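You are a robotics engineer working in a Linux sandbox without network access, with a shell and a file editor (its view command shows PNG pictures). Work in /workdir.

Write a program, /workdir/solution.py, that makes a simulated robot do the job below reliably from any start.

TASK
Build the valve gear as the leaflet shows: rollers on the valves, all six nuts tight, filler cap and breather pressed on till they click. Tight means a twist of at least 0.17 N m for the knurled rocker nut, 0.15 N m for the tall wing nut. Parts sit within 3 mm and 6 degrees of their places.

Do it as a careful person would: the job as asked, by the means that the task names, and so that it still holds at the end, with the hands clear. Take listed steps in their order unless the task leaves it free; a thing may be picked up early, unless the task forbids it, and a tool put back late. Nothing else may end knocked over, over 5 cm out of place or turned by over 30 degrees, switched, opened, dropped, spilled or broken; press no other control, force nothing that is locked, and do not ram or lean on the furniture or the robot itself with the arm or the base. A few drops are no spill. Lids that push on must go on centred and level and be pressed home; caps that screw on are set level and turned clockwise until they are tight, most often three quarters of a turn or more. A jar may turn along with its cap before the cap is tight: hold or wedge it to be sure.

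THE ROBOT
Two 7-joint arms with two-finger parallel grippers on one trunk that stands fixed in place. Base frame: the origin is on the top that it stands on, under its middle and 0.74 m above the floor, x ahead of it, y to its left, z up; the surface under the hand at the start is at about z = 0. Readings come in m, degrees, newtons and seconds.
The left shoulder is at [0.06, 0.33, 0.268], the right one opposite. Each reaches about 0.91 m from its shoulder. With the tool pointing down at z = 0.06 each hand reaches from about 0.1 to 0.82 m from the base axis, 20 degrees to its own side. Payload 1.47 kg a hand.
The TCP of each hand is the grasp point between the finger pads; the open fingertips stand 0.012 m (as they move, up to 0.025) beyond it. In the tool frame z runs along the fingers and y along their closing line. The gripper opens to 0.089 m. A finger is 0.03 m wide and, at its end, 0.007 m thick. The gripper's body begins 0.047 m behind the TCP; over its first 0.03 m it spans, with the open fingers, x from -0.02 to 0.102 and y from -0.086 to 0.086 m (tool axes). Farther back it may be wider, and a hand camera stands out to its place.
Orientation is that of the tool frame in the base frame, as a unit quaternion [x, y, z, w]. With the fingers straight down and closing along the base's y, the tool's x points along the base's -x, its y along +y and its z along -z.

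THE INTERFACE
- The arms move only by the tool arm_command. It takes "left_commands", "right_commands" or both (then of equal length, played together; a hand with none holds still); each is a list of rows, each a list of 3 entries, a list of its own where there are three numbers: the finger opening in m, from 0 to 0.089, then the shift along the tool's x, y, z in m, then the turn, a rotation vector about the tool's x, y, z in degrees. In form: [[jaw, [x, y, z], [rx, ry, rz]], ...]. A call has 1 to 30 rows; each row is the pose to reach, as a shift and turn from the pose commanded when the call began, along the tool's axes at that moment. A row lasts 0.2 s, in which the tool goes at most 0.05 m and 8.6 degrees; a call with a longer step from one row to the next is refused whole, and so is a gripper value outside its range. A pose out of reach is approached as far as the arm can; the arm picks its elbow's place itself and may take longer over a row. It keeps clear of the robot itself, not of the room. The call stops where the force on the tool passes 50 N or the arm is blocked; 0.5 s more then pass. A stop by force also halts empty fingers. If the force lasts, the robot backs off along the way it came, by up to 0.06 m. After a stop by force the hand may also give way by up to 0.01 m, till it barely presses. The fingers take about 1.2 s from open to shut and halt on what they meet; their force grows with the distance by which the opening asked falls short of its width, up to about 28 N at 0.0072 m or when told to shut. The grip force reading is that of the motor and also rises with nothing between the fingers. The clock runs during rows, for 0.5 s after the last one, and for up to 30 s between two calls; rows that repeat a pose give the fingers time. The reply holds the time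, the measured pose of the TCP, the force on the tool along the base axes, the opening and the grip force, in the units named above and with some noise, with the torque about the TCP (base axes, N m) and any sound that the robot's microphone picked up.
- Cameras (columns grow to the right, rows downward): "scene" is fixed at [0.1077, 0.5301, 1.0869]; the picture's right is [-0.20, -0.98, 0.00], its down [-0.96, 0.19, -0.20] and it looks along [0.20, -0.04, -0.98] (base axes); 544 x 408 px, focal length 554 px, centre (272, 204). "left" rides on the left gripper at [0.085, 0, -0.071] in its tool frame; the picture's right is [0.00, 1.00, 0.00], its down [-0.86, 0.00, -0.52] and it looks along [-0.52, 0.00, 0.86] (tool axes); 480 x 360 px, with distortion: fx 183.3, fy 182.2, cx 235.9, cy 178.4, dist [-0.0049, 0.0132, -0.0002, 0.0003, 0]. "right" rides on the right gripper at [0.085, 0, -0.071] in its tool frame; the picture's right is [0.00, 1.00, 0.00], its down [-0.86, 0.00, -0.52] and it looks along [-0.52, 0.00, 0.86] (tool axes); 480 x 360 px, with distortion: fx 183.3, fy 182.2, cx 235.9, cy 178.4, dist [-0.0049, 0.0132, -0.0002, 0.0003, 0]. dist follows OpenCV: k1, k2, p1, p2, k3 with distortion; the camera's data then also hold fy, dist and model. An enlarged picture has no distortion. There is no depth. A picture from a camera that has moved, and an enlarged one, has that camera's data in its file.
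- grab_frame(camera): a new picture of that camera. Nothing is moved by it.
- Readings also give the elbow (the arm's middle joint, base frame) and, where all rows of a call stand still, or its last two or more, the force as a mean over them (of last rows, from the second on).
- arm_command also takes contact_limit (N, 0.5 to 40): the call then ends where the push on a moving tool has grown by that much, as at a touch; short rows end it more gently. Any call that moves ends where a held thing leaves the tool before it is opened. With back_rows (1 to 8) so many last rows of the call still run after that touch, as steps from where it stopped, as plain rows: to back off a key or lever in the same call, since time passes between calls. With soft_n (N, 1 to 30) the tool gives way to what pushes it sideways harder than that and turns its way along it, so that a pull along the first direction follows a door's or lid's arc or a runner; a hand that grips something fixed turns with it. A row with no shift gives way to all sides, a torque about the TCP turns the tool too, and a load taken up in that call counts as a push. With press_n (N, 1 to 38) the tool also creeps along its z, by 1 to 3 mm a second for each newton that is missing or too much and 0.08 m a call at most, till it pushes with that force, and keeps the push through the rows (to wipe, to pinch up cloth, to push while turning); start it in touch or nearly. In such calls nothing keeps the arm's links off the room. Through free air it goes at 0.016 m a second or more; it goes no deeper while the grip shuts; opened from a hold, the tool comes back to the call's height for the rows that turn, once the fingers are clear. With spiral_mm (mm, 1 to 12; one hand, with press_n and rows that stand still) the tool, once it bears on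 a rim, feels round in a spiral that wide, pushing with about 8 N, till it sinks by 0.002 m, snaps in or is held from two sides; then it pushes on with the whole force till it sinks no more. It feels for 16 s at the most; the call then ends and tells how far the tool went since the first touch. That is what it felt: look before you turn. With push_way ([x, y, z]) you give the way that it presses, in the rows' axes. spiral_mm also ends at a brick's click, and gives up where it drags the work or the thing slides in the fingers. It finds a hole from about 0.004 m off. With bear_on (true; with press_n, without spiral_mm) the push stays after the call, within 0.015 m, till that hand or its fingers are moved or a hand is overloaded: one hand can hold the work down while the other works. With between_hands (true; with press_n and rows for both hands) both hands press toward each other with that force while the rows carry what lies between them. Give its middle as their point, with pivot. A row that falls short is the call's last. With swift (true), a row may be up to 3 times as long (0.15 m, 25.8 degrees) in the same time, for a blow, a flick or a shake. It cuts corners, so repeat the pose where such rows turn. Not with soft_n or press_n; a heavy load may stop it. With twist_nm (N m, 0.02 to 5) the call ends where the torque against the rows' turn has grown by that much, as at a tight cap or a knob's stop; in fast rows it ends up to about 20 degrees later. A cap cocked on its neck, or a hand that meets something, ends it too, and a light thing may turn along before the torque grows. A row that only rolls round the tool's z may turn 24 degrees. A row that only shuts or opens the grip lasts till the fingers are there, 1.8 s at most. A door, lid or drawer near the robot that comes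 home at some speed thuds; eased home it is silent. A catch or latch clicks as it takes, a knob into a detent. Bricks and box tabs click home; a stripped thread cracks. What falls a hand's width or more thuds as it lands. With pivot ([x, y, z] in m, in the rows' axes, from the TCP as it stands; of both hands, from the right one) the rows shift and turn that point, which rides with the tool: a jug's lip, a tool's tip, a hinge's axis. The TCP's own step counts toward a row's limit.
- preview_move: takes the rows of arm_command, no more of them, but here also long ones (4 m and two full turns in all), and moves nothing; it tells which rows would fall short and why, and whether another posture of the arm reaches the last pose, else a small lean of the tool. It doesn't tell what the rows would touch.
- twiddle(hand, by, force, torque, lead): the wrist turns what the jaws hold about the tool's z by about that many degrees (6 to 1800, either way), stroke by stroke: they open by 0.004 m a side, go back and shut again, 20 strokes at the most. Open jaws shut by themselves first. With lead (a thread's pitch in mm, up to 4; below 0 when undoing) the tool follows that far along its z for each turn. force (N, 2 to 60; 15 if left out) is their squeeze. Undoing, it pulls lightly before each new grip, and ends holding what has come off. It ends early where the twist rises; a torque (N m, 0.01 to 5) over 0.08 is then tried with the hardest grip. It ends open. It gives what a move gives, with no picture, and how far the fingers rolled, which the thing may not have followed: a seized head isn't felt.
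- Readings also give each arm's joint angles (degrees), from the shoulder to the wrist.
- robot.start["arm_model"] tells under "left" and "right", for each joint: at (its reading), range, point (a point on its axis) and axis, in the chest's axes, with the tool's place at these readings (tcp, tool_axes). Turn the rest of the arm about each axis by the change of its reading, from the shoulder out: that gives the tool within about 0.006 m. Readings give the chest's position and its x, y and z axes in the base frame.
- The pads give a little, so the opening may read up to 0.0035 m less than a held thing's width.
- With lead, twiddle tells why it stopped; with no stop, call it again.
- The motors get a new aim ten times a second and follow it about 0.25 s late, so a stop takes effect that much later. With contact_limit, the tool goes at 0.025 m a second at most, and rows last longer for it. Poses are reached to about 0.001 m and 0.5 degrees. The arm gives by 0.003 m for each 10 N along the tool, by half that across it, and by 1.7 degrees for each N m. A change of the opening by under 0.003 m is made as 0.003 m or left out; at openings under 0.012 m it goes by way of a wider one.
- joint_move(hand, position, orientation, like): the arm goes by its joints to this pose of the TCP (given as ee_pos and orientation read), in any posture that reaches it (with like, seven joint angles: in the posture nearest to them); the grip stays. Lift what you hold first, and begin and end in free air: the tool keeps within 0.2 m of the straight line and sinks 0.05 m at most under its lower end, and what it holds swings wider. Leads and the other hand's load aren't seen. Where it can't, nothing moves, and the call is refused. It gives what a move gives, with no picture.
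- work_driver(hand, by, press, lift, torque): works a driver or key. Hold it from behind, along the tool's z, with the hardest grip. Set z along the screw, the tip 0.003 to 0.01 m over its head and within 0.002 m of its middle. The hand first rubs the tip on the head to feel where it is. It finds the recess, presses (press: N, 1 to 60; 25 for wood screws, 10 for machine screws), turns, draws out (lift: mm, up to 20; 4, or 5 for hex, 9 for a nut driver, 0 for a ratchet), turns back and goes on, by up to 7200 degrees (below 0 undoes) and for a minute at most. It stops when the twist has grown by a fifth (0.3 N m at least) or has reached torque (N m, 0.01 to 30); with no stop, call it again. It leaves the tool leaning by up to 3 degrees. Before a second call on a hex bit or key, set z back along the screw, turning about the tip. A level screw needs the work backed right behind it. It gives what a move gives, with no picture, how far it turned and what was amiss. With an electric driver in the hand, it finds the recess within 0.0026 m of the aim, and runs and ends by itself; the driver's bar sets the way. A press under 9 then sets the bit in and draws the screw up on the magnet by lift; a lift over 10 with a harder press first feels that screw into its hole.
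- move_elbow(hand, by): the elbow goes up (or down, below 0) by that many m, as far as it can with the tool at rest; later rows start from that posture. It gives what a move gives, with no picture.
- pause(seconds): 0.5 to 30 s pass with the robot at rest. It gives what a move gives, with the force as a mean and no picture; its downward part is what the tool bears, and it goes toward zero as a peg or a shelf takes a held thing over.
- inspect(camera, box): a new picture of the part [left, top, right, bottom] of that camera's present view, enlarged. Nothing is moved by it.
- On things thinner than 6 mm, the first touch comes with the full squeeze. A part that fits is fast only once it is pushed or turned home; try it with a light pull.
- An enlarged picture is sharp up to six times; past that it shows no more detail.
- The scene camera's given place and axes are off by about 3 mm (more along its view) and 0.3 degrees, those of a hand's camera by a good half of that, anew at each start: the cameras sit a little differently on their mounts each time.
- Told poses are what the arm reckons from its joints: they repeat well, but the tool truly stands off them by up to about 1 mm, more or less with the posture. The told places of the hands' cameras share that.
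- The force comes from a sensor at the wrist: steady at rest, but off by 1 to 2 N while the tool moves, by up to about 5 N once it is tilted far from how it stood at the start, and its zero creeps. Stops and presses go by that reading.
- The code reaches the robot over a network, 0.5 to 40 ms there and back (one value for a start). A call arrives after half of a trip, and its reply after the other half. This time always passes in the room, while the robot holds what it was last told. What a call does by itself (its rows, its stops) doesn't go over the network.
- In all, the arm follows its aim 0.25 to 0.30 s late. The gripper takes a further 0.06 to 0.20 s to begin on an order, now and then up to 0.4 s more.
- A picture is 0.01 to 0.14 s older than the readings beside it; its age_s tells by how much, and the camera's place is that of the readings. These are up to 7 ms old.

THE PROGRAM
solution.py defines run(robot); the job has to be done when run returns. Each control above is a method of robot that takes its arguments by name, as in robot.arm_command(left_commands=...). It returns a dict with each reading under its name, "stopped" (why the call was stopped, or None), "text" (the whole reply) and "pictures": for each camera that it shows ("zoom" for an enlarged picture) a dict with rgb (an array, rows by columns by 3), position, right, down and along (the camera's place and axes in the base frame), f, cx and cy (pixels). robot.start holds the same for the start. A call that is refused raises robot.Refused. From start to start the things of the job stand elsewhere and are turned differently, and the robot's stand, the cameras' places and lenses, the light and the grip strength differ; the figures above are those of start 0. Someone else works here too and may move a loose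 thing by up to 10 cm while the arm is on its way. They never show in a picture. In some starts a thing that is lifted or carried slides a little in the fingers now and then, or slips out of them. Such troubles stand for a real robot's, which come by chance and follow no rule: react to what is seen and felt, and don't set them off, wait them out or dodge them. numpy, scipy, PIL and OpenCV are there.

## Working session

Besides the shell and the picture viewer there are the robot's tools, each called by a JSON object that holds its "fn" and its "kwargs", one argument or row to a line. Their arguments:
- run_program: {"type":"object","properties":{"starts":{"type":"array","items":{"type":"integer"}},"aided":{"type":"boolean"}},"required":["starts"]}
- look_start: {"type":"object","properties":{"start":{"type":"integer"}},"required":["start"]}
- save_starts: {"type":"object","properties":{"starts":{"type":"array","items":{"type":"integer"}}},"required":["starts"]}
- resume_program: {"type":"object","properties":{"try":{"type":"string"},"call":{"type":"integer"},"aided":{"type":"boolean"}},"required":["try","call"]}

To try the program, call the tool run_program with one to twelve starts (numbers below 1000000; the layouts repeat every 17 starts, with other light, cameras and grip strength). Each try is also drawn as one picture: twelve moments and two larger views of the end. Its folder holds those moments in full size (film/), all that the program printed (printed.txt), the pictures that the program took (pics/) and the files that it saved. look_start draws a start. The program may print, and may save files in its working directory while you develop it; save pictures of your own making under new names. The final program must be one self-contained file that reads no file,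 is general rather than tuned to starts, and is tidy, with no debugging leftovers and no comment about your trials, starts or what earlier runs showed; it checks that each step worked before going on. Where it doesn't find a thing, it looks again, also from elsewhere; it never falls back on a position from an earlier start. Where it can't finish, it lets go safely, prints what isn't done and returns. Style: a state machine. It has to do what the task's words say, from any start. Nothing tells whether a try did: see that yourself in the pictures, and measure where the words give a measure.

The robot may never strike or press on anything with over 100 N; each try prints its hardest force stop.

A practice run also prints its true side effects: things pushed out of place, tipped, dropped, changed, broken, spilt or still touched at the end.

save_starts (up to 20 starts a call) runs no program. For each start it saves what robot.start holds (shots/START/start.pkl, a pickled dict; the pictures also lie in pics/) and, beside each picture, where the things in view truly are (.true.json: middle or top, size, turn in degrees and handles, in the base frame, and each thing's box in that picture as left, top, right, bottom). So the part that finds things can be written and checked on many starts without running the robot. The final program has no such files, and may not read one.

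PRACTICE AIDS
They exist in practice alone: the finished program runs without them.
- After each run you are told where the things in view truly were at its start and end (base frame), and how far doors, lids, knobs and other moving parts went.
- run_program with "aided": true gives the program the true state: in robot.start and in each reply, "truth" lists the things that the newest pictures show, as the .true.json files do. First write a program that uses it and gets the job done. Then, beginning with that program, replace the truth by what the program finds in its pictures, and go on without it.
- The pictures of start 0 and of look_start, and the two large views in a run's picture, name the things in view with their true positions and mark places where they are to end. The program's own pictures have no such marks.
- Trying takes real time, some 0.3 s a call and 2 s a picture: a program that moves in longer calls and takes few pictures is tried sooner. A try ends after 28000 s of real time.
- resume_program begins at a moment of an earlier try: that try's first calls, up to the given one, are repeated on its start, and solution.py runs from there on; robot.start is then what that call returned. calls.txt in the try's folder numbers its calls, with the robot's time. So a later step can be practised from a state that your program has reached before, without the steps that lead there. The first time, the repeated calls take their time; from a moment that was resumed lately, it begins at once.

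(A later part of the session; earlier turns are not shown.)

```bash
cd /workdir && wc -l dev/src/*.py solution.py && cat dev/src/10_math.py dev/src/15_dbg.py dev/src/20_shapes.py
```

```text
    89 dev/src/10_math.py
    15 dev/src/15_dbg.py
   222 dev/src/20_shapes.py
   159 dev/src/30_tables.py
   256 dev/src/40_vision.py
   101 dev/src/45_bench.py
   212 dev/src/47_search.py
   106 dev/src/50_arm.py
   213 dev/src/55_moves.py
   169 dev/src/60_plan.py
   397 dev/src/70_job.py
  1939 solution.py
  3878 total
"""Builds the valve gear shown on the leaflet.

The hand camera finds every part by fitting its known shape to the edges in the pictures.
A state machine takes the parts in the leaflet's order through: find, pick, fit, fasten, check.
Lengths are in metres and angles in degrees, except in the tables of shapes (millimetres).
"""
import os; os.environ['OPENBLAS_NUM_THREADS'] = '1'  #DBG
import itertools
from dataclasses import dataclass, field
from enum import Enum, auto
from functools import cached_property, lru_cache

import cv2
import numpy as np
from scipy.spatial.transform import Rotation

cv2.setNumThreads(1)
MM = 0.001
X, Y, Z = np.eye(3)


# ---------------------------------------------------------------- poses (4 x 4 matrices)

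def pose(place=(0, 0, 0), axes=None):
    T = np.eye(4)
    T[:3, 3] = place
    if axes is not None:
        T[:3, :3] = axes
    return T


def spin(vector):
    """The rotation matrix of a rotation vector in degrees."""
    return Rotation.from_rotvec(vector, degrees=True).as_matrix()


def spin_of(axes):
    return Rotation.from_matrix(axes[:3, :3]).as_rotvec(degrees=True)


def turn(axis, degrees):
    return pose(axes=spin(axis * degrees))


def shift(x=0.0, y=0.0, z=0.0):
    return pose((x, y, z))


def inverse(T):
    return pose(-T[:3, :3].T @ T[:3, 3], T[:3, :3].T)


def carry(T, points):
    return np.asarray(points) @ T[:3, :3].T + T[:3, 3]


def nudge(T, step, about):
    """T after a shift step[:3] and a turn step[3:] (radians) about a point."""
    R = Rotation.from_rotvec(step[3:]).as_matrix()
    return pose(about + step[:3] - R @ about, R) @ T


def unit(v):
    return v / np.maximum(np.linalg.norm(v, axis=-1, keepdims=True), 1e-12)


def span(a, b=0.0):
    return float(np.linalg.norm(np.subtract(a, b)))


def wrap(degrees):
    return (degrees + 180) % 360 - 180


def yaw_of(T):
    return float(np.degrees(np.arctan2(T[1, 0], T[0, 0])))


def angle(a, b):
    return float(np.degrees(np.arccos(np.clip(unit(a) @ unit(b), -1, 1))))


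def tilt_of(T):
    return angle(T[:3, 2], Z)


def tool_down(yaw, pitch=0.0):
    """The tool pointing down with its camera towards yaw; a positive pitch lifts the camera's side."""
    return turn(Z, yaw) @ turn(Y, -pitch) @ turn(X, 180)
import time as _time, os as _os, pickle as _pickle  #DBG
_T0 = _time.time()  #DBG
def say(*a): print(*a, file=open('log.txt', 'a'))  #DBG
def show(T): return f'({T[0,3]*1e3:.1f},{T[1,3]*1e3:.1f},{T[2,3]*1e3:.1f}) yaw {yaw_of(T):.1f} tilt {min(tilt_of(T), 180 - tilt_of(T)):.1f}{"v" if tilt_of(T) > 90 else ""}'  #DBG
def trace(arm, rows, options): open('trace.txt', 'a').write(f"{arm.reply['t']:.1f} {_time.time()-_T0:.0f} {arm.side[0]} n{len(rows)} {options or ''} {show(arm.T)} w{arm.width} F{arm.force.tolist()} T{arm.reply[arm.side+'_torque']} q{np.round(arm.q).astype(int).tolist()} " + ' | '.join(l[:300] for l in arm.reply['text'].split('\n') if not l.startswith(('left', 'right', 'chest', 't:'))) + '\n')  #DBG
def note_picture(arm, p, reply):  #DBG
    p.name = int(max((f.split('_')[0] for f in _os.listdir('pics')), key=int))  #DBG
    p.truth = reply.get('truth')  #DBG
    open('pictures.txt', 'a').write(repr(dict(n=p.name, t=arm.reply['t'], tool=arm.T.round(5).tolist(), width=arm.width, mount=arm.mount.round(5).tolist(), truth=p.truth)) + '\n')  #DBG
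def checkpoint(job, state):  #DBG
    a = job.arm; idx = {id(k): i for i, k in enumerate(LEAFLET_ORDER)}; P = job.bench.parts  #DBG
    n = sum(1 for _ in open('calls.txt')) if _os.path.exists('calls.txt') else -1  #DBG
    d = dict(t=a.reply['t'], calls=_CALLS[0], state=state.name, station=job.bench.station, mount=a.mount, steps=len(job.steps), parts=[(idx[id(p.kind)], p.T, p.measured, p.fitted) for p in P], part=P.index(job.part) if job.part in P else None, load=a.load is not None, hold=a.hold, held_width=a.held_width, opening=a.opening, to_seat=job.to_seat, stance=job.stance and (job.stance.T, job.stance.opening))  #DBG
    _pickle.dump(d, open('states.pkl', 'ab'))  #DBG
_CALLS = [0]  #DBG


# ---------------------------------------------------------------- solids and shapes

@dataclass
class Solid:
    """A rounded rectangle drawn out along its own z; a cylinder when the rounding is full."""
    T: np.ndarray
    half: np.ndarray
    radius: float
    colour: str


def block(xs, ys, zs, colour, radius=0.0):
    ends = np.array([xs, ys, zs], float) * MM
    return Solid(pose(ends.mean(1)), np.abs(ends[:, 1] - ends[:, 0]) / 2, radius * MM, colour)


def slab(x, y, length, width, zs, colour, radius=0.0):
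    return block((x - length / 2, x + length / 2), (y - width / 2, y + width / 2), zs, colour, radius)


def drum(x, y, diameter, zs, colour):
    return slab(x, y, diameter, diameter, zs, colour, diameter / 2)


def moved(T, solid):
    return Solid(T @ solid.T, solid.half, solid.radius, solid.colour)


class Solids:
    """Many solids as arrays, for distances and lines of sight."""

    def __init__(self, frames, half, radius, opaque):
        self.frames, self.half, self.radius, self.opaque = frames, half, radius, opaque

    @staticmethod
    def of(solids):
        return Solids(np.array([s.T for s in solids]).reshape(-1, 4, 4),
                      np.array([s.half for s in solids]).reshape(-1, 3),
                      np.array([s.radius for s in solids]), np.array([s.colour != "clear" for s in solids], bool))

    def __add__(self, other):
        return Solids(*(np.concatenate([getattr(self, k), getattr(other, k)])
                        for k in ("frames", "half", "radius", "opaque")))

    def __getitem__(self, which):
        return Solids(self.frames[which], self.half[which], self.radius[which], self.opaque[which])

    def __len__(self):
        return len(self.radius)

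    def at(self, T):
        return Solids(T @ self.frames, self.half, self.radius, self.opaque)

    def local(self, points):
        return (points[None] - self.frames[:, None, :3, 3]) @ self.frames[:, :3, :3]

    def distances(self, points):
        """Signed distance from each solid (rows) to each point (columns)."""
        q = np.abs(self.local(points)) - self.half[:, None]
        r = self.radius[:, None]
        u, v, w = q[..., 0] + r, q[..., 1] + r, q[..., 2]
        flat = np.hypot(np.maximum(u, 0), np.maximum(v, 0)) + np.minimum(np.maximum(u, v), 0) - r
        return np.hypot(np.maximum(flat, 0), np.maximum(w, 0)) + np.minimum(np.maximum(flat, w), 0)

    def distance(self, points):
        if not len(self):
            return np.full(len(points), np.inf)
        return self.distances(points).min(0)

    def near(self, points, within):
        return self[self.distances(np.atleast_2d(points)).min(1) < within] if len(self) else self

    def hide(self, points, eye, own=None):
        """Which points are hidden from the eye; own[i] is a solid that does not count for point i."""
        if not len(self) or not len(points):
            return np.zeros(len(points), bool)
        middle = self.frames[:, :3, 3] - eye
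        rays = unit(points - eye)
        along = middle @ rays.T
        close = (middle ** 2).sum(1)[:, None] - along ** 2 < (self.half ** 2).sum(1)[:, None]
        s, p = np.nonzero(close & self.opaque[:, None])
        if own is not None:
            s, p = s[own[p] != s], p[own[p] != s]
        axes = self.frames[s, :3, :3]
        start = np.einsum("ni,nij->nj", points[p] - self.frames[s, :3, 3], axes)
        way = np.einsum("ni,nij->nj", eye - points[p], axes) + 1e-12
        is_round = self.radius[s] > 0.99 * self.half[s, :2].max(1)
        half = self.half[s] - 0.2 * MM - np.outer(np.where(is_round, 0, 0.2 * self.radius[s]), (1, 1, 0))
        a, b = (-half - start) / way, (half - start) / way
        enter, leave = np.maximum(np.minimum(a, b).max(1), 0), np.minimum(np.maximum(a, b).min(1), 1)
        t = np.clip(-(start * way)[:, :2].sum(1) / (way[:, :2] ** 2).sum(1), enter, leave)
        off_axis = np.linalg.norm((start + t[:, None] * way)[:, :2], axis=1)
        hit = (enter < leave) & (~is_round | (off_axis < half[:, 0]))
        return np.bincount(p[hit], minlength=len(points)) > 0


def outline(solid, step):
    """Points round a solid's cross-section, about a step apart, and the outward normals there."""
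    a, b = solid.half[:2] - solid.radius
    points, normals = [], []
    for k, (sx, sy) in enumerate(((1, 1), (-1, 1), (-1, -1), (1, -1))):
        n = int(np.ceil(np.pi / 2 * solid.radius / step))
        for t in (k + (np.arange(n) + 0.5) / max(n, 1)) * np.pi / 2:
            normals.append(np.array([np.cos(t), np.sin(t), 0]))
            points.append(np.array([sx * a, sy * b, 0]) + solid.radius * normals[-1])
        normal = np.round(spin(Z * 90 * (k + 1)) @ X)
        length = 2 * (b if k % 2 else a)
        n = int(round(length / step))
        for t in (np.arange(n) + 0.5) / max(n, 1):
            normals.append(normal)
            points.append(np.array([sx * a, sy * b, 0]) + solid.radius * normal + t * length * np.cross(Z, normal))
    return np.array(points), np.array(normals)


def spread(half, step):
    n = max(1, int(round(2 * half / step)))
    return ((np.arange(n) + 0.5) / n * 2 - 1) * half


class Shape:
    """Solids and the rims of their holes, sampled into edge points and skin points.

    holes: (x, y, z, diameter, +1 or -1 for the way that the face looks), in millimetres.
    """

    def __init__(self, solids, holes=(), step=1.5):
        self.list, self.solids, self.step = solids, Solids.of(solids), step * MM
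        self.holes = np.array(holes, float).reshape(-1, 5) * (MM, MM, MM, MM, 1)

    @cached_property
    def edges(self):
        """Rows of: point, tangent, the normals of the two faces that meet there, is-smooth, solid's index."""
        rows = []

        def add(T, point, tangent, one, other, smooth, index):
            parts = np.broadcast_arrays(point, tangent, one, other)
            rows.append(np.column_stack([carry(T, parts[0])] + [v @ T[:3, :3].T for v in parts[1:]]
                                        + [np.tile((smooth, index), (len(parts[0]), 1))]))

        for i, s in enumerate(self.list):
            if s.colour == "clear":
                continue
            points, normals = outline(s, self.step)
            for side in (-1, 1):
                add(s.T, points + side * s.half[2] * Z, np.cross(Z, normals), normals, side * Z, 0, i)
            heights = np.outer(spread(s.half[2], self.step), Z)
            facet = 10 if s.radius else 90
            for t in np.arange(facet / 2, 360, facet):
                normal, one, other = (spin(Z * (t + d)) @ X for d in (0, -facet / 2, facet / 2))
                foot = np.sign(normal) * (s.half - s.radius) + s.radius * normal
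                add(s.T, foot * (1, 1, 0) + heights, Z, one, other, s.radius > 0, i)
        for x, y, z, diameter, side in self.holes:
            points, normals = outline(drum(0, 0, diameter / MM, (0, 0), ""), 0.4 * self.step)
            add(shift(x, y, z), points, np.cross(Z, normals), side * Z, side * Z, 0, -1)
        rows = np.vstack(rows)
        point, one, other = rows[:, :3], rows[:, 6:9], rows[:, 9:12]
        buried = self.solids.distance(point) < -0.1 * MM
        flush = np.zeros(len(rows), bool)
        for a, b in ((one, other), (other, one)):
            flush |= ((self.solids.distance(point + 0.2 * MM * (a - b)) < 0) & (rows[:, 13] >= 0)
                      & (self.solids.distance(point + 0.2 * MM * (a + b)) > 0) & (rows[:, 12] == 0)
                      & (self.solids.distance(point + 0.2 * MM * (b - a)) > 0))
        return rows[~buried & ~flush]

    @cached_property
    def skin(self):
        """Points on the outer surface, their normals, colours and solids' indices."""
        points, normals, owners = [], [], []
        step = 1.4 * self.step
        for i, s in enumerate(self.list):
            rim, out = outline(s, step)
            grid = np.array([(x, y, 0) for x in spread(s.half[0], step) for y in spread(s.half[1], step)])
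            grid = grid[self.solids[[i]].distance(carry(s.T, grid)) < 0]
            faces = [(rim + z * Z, out) for z in spread(s.half[2], step)]
            faces += [(grid + side * s.half[2] * Z, np.tile(side * Z, (len(grid), 1))) for side in (-1, 1)]
            for p, n in faces:
                points.append(carry(s.T, p))
                normals.append(n @ s.T[:3, :3].T)
                owners.append(np.full(len(p), i))
        points, normals, owners = np.vstack(points), np.vstack(normals), np.concatenate(owners)
        keep = self.solids.distance(points + 0.2 * MM * normals) > 0
        for x, y, z, diameter, _ in self.holes:
            keep &= (np.hypot(points[:, 0] - x, points[:, 1] - y) > diameter / 2) | (abs(points[:, 2] - z) > 0.1 * MM)
        colours = np.array([s.colour for s in self.list])[owners]
        return points[keep], normals[keep], colours[keep], owners[keep]

    @cached_property
    def cloud(self):
        """Points all over the surface, corners included, for collision checks."""
        return np.vstack([self.skin[0], self.edges[self.edges[:, 12] == 0, :3]])

    @cached_property
    def centre(self):
        return (self.cloud.min(0) + self.cloud.max(0)) / 2

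    @cached_property
    def reach(self):
        return float(np.linalg.norm(self.cloud - self.centre, axis=1).max())

    def edges_seen(self, T, eye, others=None):
        """Points and tangents of the edges that an eye sees when the shape is at T."""
        e, own_eye = self.edges, carry(inverse(T), eye)
        sight = own_eye - e[:, :3]
        one, other = (e[:, 6:9] * sight).sum(1) > 0, (e[:, 9:12] * sight).sum(1) > 0
        e = e[np.where(e[:, 12] > 0, one != other, one | other)]
        e = e[~self.solids.hide(e[:, :3], own_eye, e[:, 13])]
        points, tangents = carry(T, e[:, :3]), e[:, 3:6] @ T[:3, :3].T
        seen = ~others.hide(points, eye) if others is not None else slice(None)
        return points[seen], tangents[seen]

    def skin_seen(self, T, eye, others=None):
        """Points, colours and weights (the share of their area that faces the eye) of the skin in view."""
        points, normals, colours, owners = self.skin
        own_eye = carry(inverse(T), eye)
        facing = (normals * unit(own_eye - points)).sum(1)
        seen = np.nonzero((facing > 0.15) & (colours != "clear"))[0]
        seen = seen[~self.solids.hide(points[seen], own_eye, owners[seen])]
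        if others is not None:
            seen = seen[~others.hide(carry(T, points[seen]), eye)]
        return carry(T, points[seen]), colours[seen], facing[seen]
```

```bash
cd /workdir && cat dev/src/30_tables.py
```

```text
# ---------------------------------------------------------------- the things of the job (millimetres)
# A part's frame has its origin in the middle of its underside and z up as it is fitted.
# The station's frame is the head's: on the bench under its middle, the pushrods towards +x.

VALVES = (-60, -20, 20, 60)
END_STUDS = (-96, 96)

ROD = Shape([drum(0, 0, 7.8, (0, 69), "steel")])
GUIDE = Shape([slab(0, 0, 16, 58, (0, 10), "cream", 4.2)],
              [(0, y, z, 9, side) for y in (-20, 20) for z, side in ((0, -1), (10, 1))])
ROCKER = Shape([block((-21, 30.5), (-7.5, 7.5), (6.2, 16), "gold", 2.5),
                *(block((-9.5, 9.5), (s * 7.5, s * 10.2), (0, 16), "gold") for s in (-1, 1)),
                *(block((-29.5, -21), (s * 4.5, s * 7.5), (6.8, 15.3), "gold") for s in (-1, 1)),
                moved(shift(-25 * MM, 0, 11 * MM) @ turn(X, 90), drum(0, 0, 10, (-4.3, 4.3), "steel")),
                drum(25, 0, 8.2, (16, 19), "black")],
               [(0, 0, 16, 8.6, 1), (0, 0, 6.2, 8.6, -1)])
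NUT = Shape([drum(0, 0, 22, (4, 14.8), "black"), drum(0, 0, 13.5, (0, 4), "black")],
            [(0, 0, 14.8, 9.3, 1), (0, 0, 0, 9, -1)], 1.2)
GASKET = Shape([*(block((s * 38.8, s * 47), (-76, 76), (0, 4), "cork") for s in (-1, 1)),
                *(block((-47, 47), (s * 76, s * 106), (0, 4), "cork") for s in (-1, 1))],
               [(0, y, z, 7, side) for y in END_STUDS for z, side in ((0, -1), (4, 1))], 2.5)
COVER = Shape([*(block((-47, 47), (s * 76.3, s * 106), (0, 4.4), "red") for s in (-1, 1)),
               *(block((s * 39.5, s * 47), (-76.3, 76.3), (0, 4.4), "red") for s in (-1, 1)),
               slab(0, 0, 84, 158, (5, 62), "clear"),
               *(block((s * 38, s * 43), (-79.8, 79.8), (59, 61.3), "red") for s in (-1, 1)),
               *(block((-38, 38), (s * 74.5, s * 79.8), (59, 61.3), "red") for s in (-1, 1)),
               drum(0, 0, 27.6, (63, 84.3), "red"),
               drum(0, -52, 19.7, (62, 64), "red"), drum(0, -52, 11.6, (64, 74.2), "red")],
              [(0, y, 4.4, 7, 1) for y in END_STUDS] + [(0, 0, 84.3, 20, 1)], 2.5)
WING_NUT = Shape([drum(0, 0, 14, (0, 22.5), "steel"), drum(0, 0, 9.8, (22.5, 65), "steel"),
                  slab(0, 0, 37.5, 7.7, (65, 77), "steel", 2.5)])
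CAP = Shape([drum(0, 0, 37.4, (0, 15.5), "yellow")], [(0, 0, 0, 28, -1)])
BREATHER = Shape([drum(0, 0, 17.5, (0, 11), "black"), drum(0, 0, 24, (11, 29), "blue"),
                  drum(0, 0, 24, (29, 33), "cream")])

HEAD = Shape([slab(0, 0, 125, 233, (0, 5.5), "dark", 6), slab(0, 0, 96, 214, (5.5, 42.5), "dark", 8),
              slab(0, 0, 96, 214, (42.5, 50), "cream", 8),
              *(slab(0, y, 14.7, 14.7, (50, 83.8), "steel") for y in VALVES),
              *(drum(0, y, 8, (83.8, 106), "steel") for y in VALVES),
              *(drum(-25, y, 19.3, (50, 77), "blue") for y in VALVES),
              *(drum(-25, y, 21, (77, 79), "black") for y in VALVES),
              *(drum(-25, y, 6.5, (79, 83.2), "steel") for y in VALVES),
              *(drum(0, y, 5.6, (50, 74.3), "steel") for y in END_STUDS)],
             [(25, y, 50, 8.4, 1) for y in VALVES], 2.5)
HOLDER = Shape([slab(0, -222, 124, 156, (0, 22), "dark", 4)], step=3)
TRAY = Shape([slab(5.5, 221.7, 139, 155.5, (0, 4), "dark", 4),
              *(slab(37.2, 222 + y, 53.7, 14.2, (4, 13.7), "cream") for y in VALVES),
              *(drum(37.2, 222 + y, 6.2, (13.7, 21), "steel") for y in VALVES),
              *(drum(-34, 222 + y, 6.2, (4, 11), "steel") for y in VALVES)], step=2.5)
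RACK = Shape([slab(160.2, 185, 107.5, 223.5, (0, 4), "dark", 4),
              *(slab(160.2, 186 + y, 104.5, 10.5, (4, 11.5), "cream") for y in (-86, 86)),
              *(drum(160.2, 186 + y, 5.2, (4, 18), "steel") for y in END_STUDS)], step=2.5)
STATION = Shape(HEAD.list + HOLDER.list + TRAY.list, step=4)
LEAFLET = Shape([moved(shift(0.245, 0, 0) @ turn(Y, 25), block((0, 6), (-210, 210), (0, 310), "cream"))], step=10)


@dataclass
class Grip:
    """Where the pads can pinch a part (mm): the middle of the closing line, the width there, the headings
    of the tool in the part's frame, and how far the fingertips may reach past that line."""
    middle: tuple
    width: float
    headings: tuple
    depths: tuple
    cost: float = 0.0


@dataclass(eq=False)
class Kind:
    """A kind of part and how it is fitted."""
    name: str
    shape: Shape
    tint: str
    seats: list  # where such parts are fitted, in the station's frame
    entry: float  # how high above its seat it meets the rim of its hole or the tip of its stud
    grips: list
    rests: list  # the ways it can lie
    leans: tuple  # by how many degrees it may lean on something
    twins: tuple = ()  # turns that leave it as it was
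    is_round: bool = False
    homes: list = field(default_factory=list)  # where such parts stand ready, if they have a stand
    slant: float = 0.0  # how far the tool may lean from the part's axis while fitting it
    fall: float = 0.0  # how far above its seat the fingers have to let go
    plain: float = 0.5  # the share of its edges that show when it is there
    fastening: str = ""
    torque: float = 0.0


def places(x, ys, z):
    return [shift(x * MM, y * MM, z * MM) for y in ys]


UPRIGHT, ON_SIDE, OTHER_SIDE, OVERTURNED = (turn(X, a) for a in (0, 90, -90, 180))
HALF_TURN = turn(Z, 180)
ANY_WAY, EITHER_WAY = [UPRIGHT, ON_SIDE, OVERTURNED], (HALF_TURN, OVERTURNED, HALF_TURN @ OVERTURNED)
ACROSS_Y, ACROSS_X, ALL_ROUND = (0, 180), (90, 270), tuple(range(0, 360, 15))

RODS = Kind("pushrod", ROD, "steel", places(25, VALVES, 14.5), 0.0355,
            [Grip((0, 0, 62), 8, ALL_ROUND, (7, 3))], [ON_SIDE], (10,), (OVERTURNED,), True,
            homes=places(36, (-281, -241, -201, -161), 4.5), slant=56, plain=0.35)
GUIDES = Kind("pushrod guide", GUIDE, "cream", places(25, (-40, 40), 50), 0.034,
              [Grip((0, 0, 5), 58, ACROSS_Y, (3, 1)), Grip((0, 0, 5), 16, ACROSS_X, (3, 1), 0.5)],
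              [UPRIGHT, turn(Y, 90)], (18,), EITHER_WAY, slant=21)
ROCKERS = Kind("rocker", ROCKER, "gold", places(0, VALVES, 77.8), 0.0232,
               [Grip((0, 0, 10), 21, ACROSS_Y, (6, 3, 1)), Grip((0.5, 0, 11), 60, ACROSS_X, (5, 3), 1.5)],
               ANY_WAY + [OTHER_SIDE], (18,), slant=36)
NUTS = Kind("knurled nut", NUT, "black", places(0, VALVES, 94), 0.013,
            [Grip((0, 0, 9.5), 22, ALL_ROUND, (3.5, 1))], ANY_WAY, (20, 40), is_round=True,
            fastening="twiddle", torque=0.17)
GASKETS = Kind("gasket", GASKET, "cork", places(0, [0], 50), 0.025,
               [Grip((x, 0, 2), 8, ACROSS_X, (3, 0.8)) for x in (-43, 43)], [UPRIGHT], (5,), EITHER_WAY,
               slant=11, fall=0.013)
COVERS = Kind("cover", COVER, "red", places(0, [0], 54), 0.021,
              [Grip((0, 0, 76), 28, ALL_ROUND, (8,))], [UPRIGHT], (5,), slant=11, plain=0.4)
WING_NUTS = Kind("wing nut", WING_NUT, "steel", places(0, END_STUDS, 58.4), 0.0166,
                 [Grip((0, 0, 73), 8, ACROSS_Y, (7,))], [ON_SIDE], (10,), (HALF_TURN,),
                 homes=places(-36, (-276, -166), 22), plain=0.35, fastening="strokes", torque=0.15)
BREATHERS = Kind("breather", BREATHER, "cream", places(0, [-52], 118), 0.011,
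                 [Grip((0, 0, 23), 24, ALL_ROUND, (8, 4))], ANY_WAY, (15, 30), is_round=True, fastening="press")
CAPS = Kind("filler cap", CAP, "yellow", places(0, [0], 126), 0.013,
            [Grip((0, 0, 8.5), 37.4, ALL_ROUND, (5, 2))], ANY_WAY, (15,), is_round=True, fastening="press")
LEAFLET_ORDER = (RODS, GUIDES, ROCKERS, NUTS, GASKETS, COVERS, WING_NUTS, BREATHERS, CAPS)


# ---------------------------------------------------------------- the gripper (tool frame)

CAMERA = pose((0.085, 0, -0.071), spin(Y * -31.2) @ spin(Z * 90))
WIDEST = 0.089


def fingertip(opening):
    """How far the fingertips stand beyond the TCP."""
    return np.sqrt(0.0547 ** 2 - (opening / 2 - 0.0088) ** 2) - 0.0294


def strut(a, b, width, thickness):
    """A link of the gripper between two points (y, z)."""
    (ya, za), (yb, zb) = a, b
    lean = np.degrees(np.arctan2(ya - yb, zb - za))
    return moved(shift(0, ya * MM, za * MM) @ turn(X, lean),
                 slab(0, 0, width, thickness, (-4, span(a, b) + 4), "black"))


@lru_cache(maxsize=None)
def gripper(opening_mm, shut_to_mm=None):
    """The gripper's solids; with shut_to_mm, all that its fingers sweep while they shut that far."""
    half, inner = opening_mm / 2, (opening_mm if shut_to_mm is None else shut_to_mm) / 2
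    tip = fingertip(2 * inner * MM) / MM
    solids = [block((-24, 35), (-54, 54), (-150, -46), "steel"), block((-58, -24), (-35, 35), (-150, -78), "black"),
              drum(0, 0, 90, (-290, -150), "steel"), block((66, 103), (-20, 20), (-112, -54), "clear"),
              block((35, 70), (-20, 20), (-150, -95), "clear")]
    for s in (-1, 1):
        solids += [block((-15, 15), (s * inner, s * (half + 7)), (tip - 38, tip), "black"),
                   block((-8, 8), (s * (half + 7), s * (half + 13.5)), (tip - 45, tip - 8), "black"),
                   strut((s * (half + 8), tip - 44), (s * (half + 44), tip - 68), 22, 16),
                   strut((s * (half + 8), tip - 44), (s * 20, -68), 26, 12)]
    return Solids.of(solids)
```

```bash
cd /workdir && cat dev/src/40_vision.py dev/src/45_bench.py
```

```text
# ---------------------------------------------------------------- pictures

class Picture:
    """A picture with its camera. `mount` corrects the told camera frame; `hand` is what the gripper hides."""

    def __init__(self, data, mount=None, hand=None):
        self.rgb, self.hand = np.asarray(data["rgb"], np.uint8), hand
        u, _, vt = np.linalg.svd(np.array([data["right"], data["down"], data["along"]], float).T)
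        self.told = pose(data["position"], u @ vt)
        self.T = self.told if mount is None else self.told @ mount
        self.f = np.array([data["f"], data.get("fy", data["f"])], float)
        self.middle = np.array([data["cx"], data["cy"]], float) - 0.5
        self.dist = data.get("dist")
        self.size, self.spreads = np.array(self.rgb.shape[1::-1]), {}

    @property
    def eye(self):
        return self.T[:3, 3]

    def project(self, points):
        v = (np.asarray(points) - self.eye) @ self.T[:3, :3]
        xy = v[..., :2] / np.maximum(v[..., 2:], 1e-3)
        if self.dist is not None:
            r2 = np.minimum((xy ** 2).sum(-1, keepdims=True), 4.0)
            xy = xy * (1 + r2 * (self.dist[0] + r2 * self.dist[1]))
        return xy * self.f + self.middle

    def ray(self, pixel):
        return unit(self.T[:3, :3] @ np.append((np.asarray(pixel) - self.middle) / self.f, 1))

    def on_level(self, pixel, height):
        """The point at that height which a pixel shows."""
        ray = self.ray(pixel)
        return self.eye + ray * (height - self.eye[2]) / min(ray[2], -0.05)

    def inside(self, pixels, border=3):
        return ((pixels >= border) & (pixels <= self.size - 1 - border)).all(-1)

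    def scale(self, point):
        """Pixels to the metre at that point."""
        return self.f[0] / max((point - self.eye) @ self.T[:3, 2], 0.02)

    def blockers(self, others):
        if self.hand is None or others is None:
            return others if self.hand is None else self.hand
        return others + self.hand

    @cached_property
    def tones(self):
        """The picture on a logarithmic scale, on which edges count alike in light and in shade."""
        return np.log(cv2.GaussianBlur(self.rgb.astype(np.float32), (0, 0), 0.9) + 18)

    @cached_property
    def tints(self):
        """How well each pixel suits each colour, from 0 to 1; colours are judged against the bench's green."""
        r, g, b = cv2.split(np.log(cv2.GaussianBlur(self.rgb.astype(np.float32), (0, 0), 1.0) + 8))
        hues = np.dstack([r - g, g - b, (r + g + b) / 3])
        bare = (r - g < 0.06) & (g - b > 0.15) & (g - b < 0.5) & (2 * g - r - b > 0.24) & (g > 3.8)
        hues = hues - (np.median(hues[bare], 0) if bare.sum() > 3000 else BENCH_GREEN)
        local = cv2.blur(cv2.blur(np.dstack([hues * bare[..., None], bare]), (61, 61)), (61, 61))
        warm, yellow, light = cv2.split(hues - local[..., :3] / (local[..., 3:] + 0.03))
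        green = (ramp(yellow - warm, -0.22, -0.12) * ramp(yellow, 0.22, 0.12) * ramp(light, -1.4, -1.0)
                 * ramp(light, 0.4, 0.25))
        grey = (1 - green) * ramp(yellow, 0.25, 0.1) * ramp(warm, 0.5, 0.35)
        golden = ramp(yellow, 0.12, 0.25) * ramp(yellow - 1.3 * warm, -0.05, 0.1)
        dark, bright = grey * ramp(light, 0.3, 0.1), ramp(light, 0.15, 0.3)
        return {"green": green, "steel": grey, "dark": dark, "black": dark, "cream": grey * ramp(light, -0.1, 0.2),
                "gold": np.maximum(golden, 0.35 + 0.5 * bright - 0.35 * dark), "yellow": golden,
                "blue": grey * ramp(yellow, 0.1, -0.35), "red": ramp(warm - yellow, 0.3, 0.6),
                "cork": ramp(warm, 0.17, 0.27) * ramp(yellow - 0.45 * warm, -0.12, 0.0) * (1 - golden)}

    @cached_property
    def ridges(self):
        """Thin lines along the edges, as two channels that hold twice the edge's direction."""
        gx, gy = (cv2.Sobel(self.tones, cv2.CV_32F, dx, 1 - dx, scale=0.125) for dx in (1, 0))
        xx, yy, xy = (gx * gx).sum(2), (gy * gy).sum(2), (gx * gy).sum(2)
        power, way = xx + yy, 0.5 * np.arctan2(2 * xy, xx - yy)
        here = np.dstack(np.meshgrid(*map(np.arange, self.size)))
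        across = np.dstack([np.cos(way), np.sin(way)])
        crest = (power >= sample(power, here + across)) & (power > sample(power, here - across))
        weight = crest * np.abs(across).max(2) / (power + EDGE_CONTRAST ** 2)
        return np.dstack([(xx - yy) * weight, 2 * xy * weight]).astype(np.float32)

    def spread_ridges(self, sigma):
        sigma = max(0.8, round(sigma * 2) / 2)
        if sigma not in self.spreads:
            blurred = cv2.GaussianBlur(self.ridges, (0, 0), sigma) * np.float32(2.6 * sigma)
            self.spreads[sigma] = blurred / np.maximum(1, np.linalg.norm(blurred, axis=2, keepdims=True))
        return self.spreads[sigma]

    def outline(self, shape, T, others=None):
        """The shape's visible edge points, their pixels and the edges' normals in the picture."""
        points, tangents = shape.edges_seen(T, self.eye, self.blockers(others))
        pixels = self.project(points)
        along = self.project(points + 0.1 * MM * tangents) - pixels
        keep = self.inside(pixels) & (np.linalg.norm(along, axis=1) > 0.02 * MM * self.scale(T[:3, 3]))
        return points[keep], pixels[keep], unit(along[keep]) @ np.array([[0, 1], [-1, 0]])

    def edges_across(self, pixels, normals, tolerance):
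        """For each pixel, the offset along its normal of the likeliest edge, and a weight from 0 to 1."""
        n = int(np.clip(np.ceil(2.5 * tolerance) + 2, 4, 30))
        offsets = np.arange(-n, n + 1) * max(1.0, 2.5 * tolerance / (n - 2))
        line = pixels[:, None] + offsets[:, None] * normals[:, None]
        aside = 1.5 * normals[:, None, ::-1] * (1, -1)
        left, middle, right = (sample(self.tones, line + k * aside) for k in (-1, 0, 1))
        profile = (left + middle + right) / 3
        across = np.linalg.norm(profile[:, 2:] - profile[:, :-2], axis=2) / (offsets[2] - offsets[0])
        along = np.linalg.norm(right - left, axis=2)[:, 2:-2] / 3
        before, peak, after = across[:, :-2], across[:, 1:-1], across[:, 2:]
        where = offsets[2:-2] + (offsets[1] - offsets[0]) * np.clip(
            0.5 * (before - after) / np.minimum(before - 2 * peak + after, -1e-9), -0.5, 0.5)
        strength = (peak >= before) & (peak > after)
        strength = strength * peak ** 2 / (peak ** 2 + EDGE_CONTRAST ** 2 + 3 * along ** 2)
        merit = strength * (peak + 1e-9) ** 0.25 * np.exp(-0.5 * (where / tolerance) ** 2)
        best = np.arange(len(pixels)), merit.argmax(1)
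        return where[best], strength[best] * np.exp(-0.5 * (where[best] / tolerance) ** 2)


EDGE_CONTRAST = 0.04
BENCH_GREEN = np.float32([-0.03, 0.31, 4.7])


def ramp(value, zero, one):
    return np.clip((value - zero) / (one - zero), 0, 1)


def sample(image, pixels):
    at = np.asarray(pixels, np.float32)
    return cv2.remap(image, at[..., 0], at[..., 1], cv2.INTER_LINEAR, borderMode=cv2.BORDER_REPLICATE)


# ---------------------------------------------------------------- fitting a shape to pictures

def edge_equations(picture, shape, T, others, tolerance):
    """Normal equations for a small move of the shape about its centre."""
    centre = carry(T, shape.centre)
    points, pixels, normals = picture.outline(shape, T, others)
    if len(points) < 6:
        return np.zeros((6, 6)), np.zeros(6)
    scale = picture.scale(centre)
    offsets, weights = picture.edges_across(pixels, normals, max(tolerance * scale, 0.9))
    slope = np.stack([((picture.project(points + 1e-5 * a) - pixels) * normals).sum(1) for a in (X, Y, Z)], 1) / 1e-5
    J = np.hstack([slope, np.cross(points - centre, slope)])
    noise = max(0.5, 0.2 * MM * scale) ** 2 * max(1.0, len(points) / 40)
    return (J.T * weights) @ J / noise, (J.T * weights) @ offsets / noise


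def stiffness(slack, axes=np.eye(3)):
    """The weight of a belief that a pose is right to within slack (3 lengths in mm, 3 angles) along some axes."""
    B = np.kron(np.eye(2), axes[:3, :3])
    return B @ np.diag(1 / np.append(np.array(slack[:3]) * MM, np.radians(slack[3:])) ** 2) @ B.T


def difference(T, start, shape):
    return np.append(carry(T, shape.centre) - carry(start, shape.centre), np.radians(spin_of(T @ inverse(start))))


def refine(pictures, shape, T, belief, others=None, prior=None, tolerances=(1.5, 1.0, 0.7, 0.5, 0.35, 0.35)):
    """Moves the shape from T till its edges lie on those in the pictures, looking ever less far (mm) for them."""
    prior = T if prior is None else prior
    for tolerance in tolerances:
        A, b = (sum(v) for v in zip(*(edge_equations(p, shape, T, others, tolerance * MM) for p in pictures)))
        T = nudge(T, np.linalg.solve(A + belief, b - belief @ difference(T, prior, shape)), carry(T, shape.centre))
    return T


def box_of_shifts(reach, step, axes=np.eye(3)):
    """A grid of shifts out to reach (three lengths, mm) along some axes."""
    ranges = [np.arange(-int(r / step), int(r / step) + 1) * step * MM for r in reach]
    return np.stack(np.meshgrid(*ranges), -1).reshape(-1, 3) @ axes[:3, :3].T


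STAY = np.zeros((1, 3))


def edge_lengths(pixels, normals, every, width):
    """The length of edge (pixels) that every so many points stand for; edges that coincide are counted once."""
    at = (pixels / width).astype(np.float32)
    ways = np.column_stack([normals[:, 0] ** 2 - normals[:, 1] ** 2, 2 * normals[:, 0] * normals[:, 1]]).astype(np.float32)
    apart = (at[::every] ** 2).sum(1)[:, None] + (at ** 2).sum(1) - 2 * at[::every] @ at.T
    crowd = (np.maximum(0, 1 - apart) * np.maximum(0, ways[::every] @ ways.T)).sum(1)
    return every * width * 4 / 3 / crowd, ways[::every]


def edge_scores(picture, shape, T, shifts, blur, others):
    """For each shift of the shape, the length of its edges that lie on the picture's; and the length in view."""
    centre = carry(T, shape.centre)
    _, pixels, normals = picture.outline(shape, T, others)
    if not len(pixels):
        return np.zeros(len(shifts)), 0
    every, scale = max(1, len(pixels) // 140), picture.scale(centre)
    lengths, ways = edge_lengths(pixels, normals, every, max(1.4 * shape.step, 1.6 * blur) * scale)
    moves = picture.project(centre + shifts) - picture.project(centre)
    found = sample(picture.spread_ridges(blur * scale), moves[:, None] + pixels[::every])
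    return found.reshape(len(shifts), -1) @ (ways * lengths[:, None]).ravel() / scale, lengths.sum() / scale


def edges_found(picture, shape, T, others):
    """The length of the shape's edges that lie closely on the picture's, and the length in view."""
    _, pixels, normals = picture.outline(shape, T, others)
    if not len(pixels):
        return 0.0, 0.0
    scale = picture.scale(carry(T, shape.centre))
    lengths = edge_lengths(pixels, normals, 1, 1.4 * shape.step * scale)[0] / scale
    return picture.edges_across(pixels, normals, max(0.9, 0.5 * MM * scale))[1] @ lengths, lengths.sum()


def tint_scores(picture, shape, T, shifts, others):
    """For each shift of the shape, the area of its skin that has the right colour; and the area in view."""
    centre = carry(T, shape.centre)
    points, colours, weights = shape.skin_seen(T, picture.eye, picture.blockers(others))
    pixels = picture.project(points)
    weights = weights * picture.inside(pixels) * (1.4 * shape.step) ** 2
    every = max(1, len(points) // (100 if len(shifts) > 1 else 2000))
    moves, scores = picture.project(centre + shifts) - picture.project(centre), np.zeros(len(shifts))
    for colour in set(colours[::every]):
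        which = np.nonzero(colours[::every] == colour)[0] * every
        scores += sample(picture.tints[colour], moves[:, None] + pixels[which]) @ weights[which]
    return scores * weights.sum() / max(weights[::every].sum(), 1e-12), weights.sum()


def merit(edges, length, tint, area):
    """How much a shape explains of a picture, in millimetres of edge."""
    return (edges - 0.25 * length) / MM + 0.25 * (tint - 0.5 * area) / MM ** 2


def merits(pictures, shape, T, shifts, blur, others):
    return sum(merit(*edge_scores(p, shape, T, shifts, blur * MM, others), *tint_scores(p, shape, T, shifts, others))
               for p in pictures)


def slide(pictures, shape, T, shifts, blur, others=None):
    """T moved by whichever of the shifts suits the edges best."""
    scores = sum(edge_scores(p, shape, T, shifts, blur * MM, others)[0] for p in pictures)
    return pose(shifts[np.argmax(scores)]) @ T


def calibrate(pictures, station):
    """Fits the head's pose and the error in the camera's mounting to pictures of the head from several sides."""
    level = stiffness((50, 50, 0.5, 0.15, 0.15, 5))
    views = [slide([p], HEAD, station, box_of_shifts((7, 7, 0), 1), 1.2) for p in pictures]
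    views = [refine([p], HEAD, T, stiffness((5, 5, 3, 0.3, 0.3, 1))) for p, T in zip(pictures, views)]
    prior = shift(*station[:2, 3]) @ turn(Z, yaw_of(station))
    A, b = np.zeros((12, 12)), np.zeros(12)
    A[:6, :6], A[6:, 6:] = level, stiffness((1.7, 1.7, 1.7, 0.2, 0.2, 0.2))
    for picture, T in zip(pictures, views):
        measured = edge_equations(picture, HEAD, T, None, 0.4 * MM)[0]
        weight = np.linalg.inv(np.linalg.inv(measured + np.eye(6)) + np.linalg.inv(stiffness((0.6,) * 3 + (0.1,) * 3)))
        R, arm = picture.told[:3, :3], carry(T, HEAD.centre) - picture.eye
        J = np.hstack([np.eye(6), -np.block([[R, np.cross(R.T, arm).T], [np.zeros((3, 3)), R]])])
        A, b = A + J.T @ weight @ J, b + J.T @ weight @ difference(T, prior, HEAD)
        say('  head view', show(T))  #DBG
    answer = np.linalg.solve(A, b)
    return nudge(prior, answer[:6], carry(prior, HEAD.centre)), nudge(pose(), answer[6:], np.zeros(3))


# ---------------------------------------------------------------- what is known to be on the bench

@dataclass(eq=False)
class Part:
    kind: Kind
    T: np.ndarray
    clarity: float = 0.0  # how plainly it showed when it was found
    measured: bool = False
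    fitted: bool = False
    setbacks: int = 0
    failed_grasps: list = field(default_factory=list)

    @property
    def shape(self):
        return self.kind.shape

    @property
    def centre(self):
        return carry(self.T, self.shape.centre)


class Bench:
    """The station's pose, the parts found so far and the robot's own fixed pieces."""

    def __init__(self, feet):
        self.feet, self.station, self.parts = feet, None, []
        self.mirages = []  # places at which a closer look showed nothing
        base = [drum(0, 0, 126, (0, 12), "steel"), drum(0, 0, 96, (12, 300), "steel"),
                block((-108, -40), (-30, 30), (0, 45), "steel")]
        self.robot = Shape([drum(0, 0, 90, (0, 110), "steel")]
                           + [moved(pose(foot), solid) for foot in feet for solid in base], step=6)

    def bodies(self, *but):
        """The shapes and poses of all things but some parts or fixed shapes."""
        fixed = [(shape, self.station) for shape in (HEAD, HOLDER, TRAY, RACK, LEAFLET)
                 if self.station is not None and shape not in but]
        return [(self.robot, pose())] + fixed + [(p.shape, p.T) for p in self.parts if p not in but]

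    def solids(self, *but):
        return sum((shape.solids.at(T) for shape, T in self.bodies(*but)), Solids.of([]))

    def loose(self, kind=None):
        return [part for part in self.parts if not part.fitted and kind in (None, part.kind)]

    def neighbours(self, part, within):
        """The loose parts that come so near to a part, the nearest first."""
        solids = part.shape.solids.at(part.T)
        gaps = {other: solids.distance(carry(other.T, other.shape.cloud[::5])).min() for other in self.loose()}
        return sorted((other for other in gaps if other is not part and gaps[other] < within), key=gaps.get)

    def missing(self):
        return [kind for kind in LEAFLET_ORDER if sum(part.kind is kind for part in self.parts) < len(kind.seats)]

    def covers(self, points):
        """Which points lie on this station's share of the bench."""
        x, y, _ = carry(inverse(self.station), points).T
        return ((x > -0.33) & (x < np.where(y < 0.22, 0.245, 0.32)) & (y > -0.33) & (y < 0.4)
                & (self.robot.solids.distance(points) > 0.004))

    def floor(self, point):
        """The height of the bench, or of the plate on it, under a point."""
        plates = Solids.of([HEAD.list[0], HEAD.list[2], HOLDER.list[0], *TRAY.list[:5], *RACK.list[:3]]).at(self.station)
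        under = (np.abs(plates.local(point[None]))[:, 0, :2] < plates.half[:, :2]).all(1)
        return max((plates.frames[:, 2, 3] + plates.half[:, 2])[under], default=0.0)

    def levelled(self, shape, T):
        """The pose nearest to T in which the shape lies squarely on the floor under it."""
        up = max(np.vstack([T[:3, :3].T, -T[:3, :3].T]), key=lambda axis: axis[2])
        T = centred(shape, swung(up, Z) @ pose(axes=T[:3, :3]), carry(T, shape.centre))
        return shift(z=self.floor(carry(T, shape.centre)) - carry(T, shape.cloud)[:, 2].min()) @ T

    def resting(self, shape, turned, picture, pixel):
        """The pose of a shape, turned so, whose centre a pixel shows if it lies on the floor."""
        height = carry(turned, shape.centre)[2] - carry(turned, shape.cloud)[:, 2].min()
        floor = self.floor(picture.on_level(pixel, height + 0.01))
        return centred(shape, turned, picture.on_level(pixel, height + floor * (floor < 0.03)))

    def obstacles(self, *but):
        return Obstacles([carry(T, shape.cloud) for shape, T in self.bodies(*but)])


class Obstacles:
    """Points on the surfaces of things, to measure gaps against."""

    def __init__(self, clouds):
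        self.clouds = [(cloud, cloud.min(0), cloud.max(0)) for cloud in clouds]

    def gap(self, solids, most=0.02):
        """The gap between the solids and the nearest thing, the bench top included, up to most."""
        extent = (np.abs(solids.frames[:, :3, :3]) * solids.half[:, None]).sum(2)
        low, high = solids.frames[:, :3, 3] - extent, solids.frames[:, :3, 3] + extent
        gap = min(most, low[:, 2].min())
        for cloud, cloud_low, cloud_high in self.clouds:
            close = ((low - most < cloud_high) & (high + most > cloud_low)).all(1)
            if close.any():
                inside = ((cloud > low[close].min(0) - most) & (cloud < high[close].max(0) + most)).all(1)
                if inside.any():
                    gap = min(gap, solids[close].distances(cloud[inside]).min())
        return gap
```

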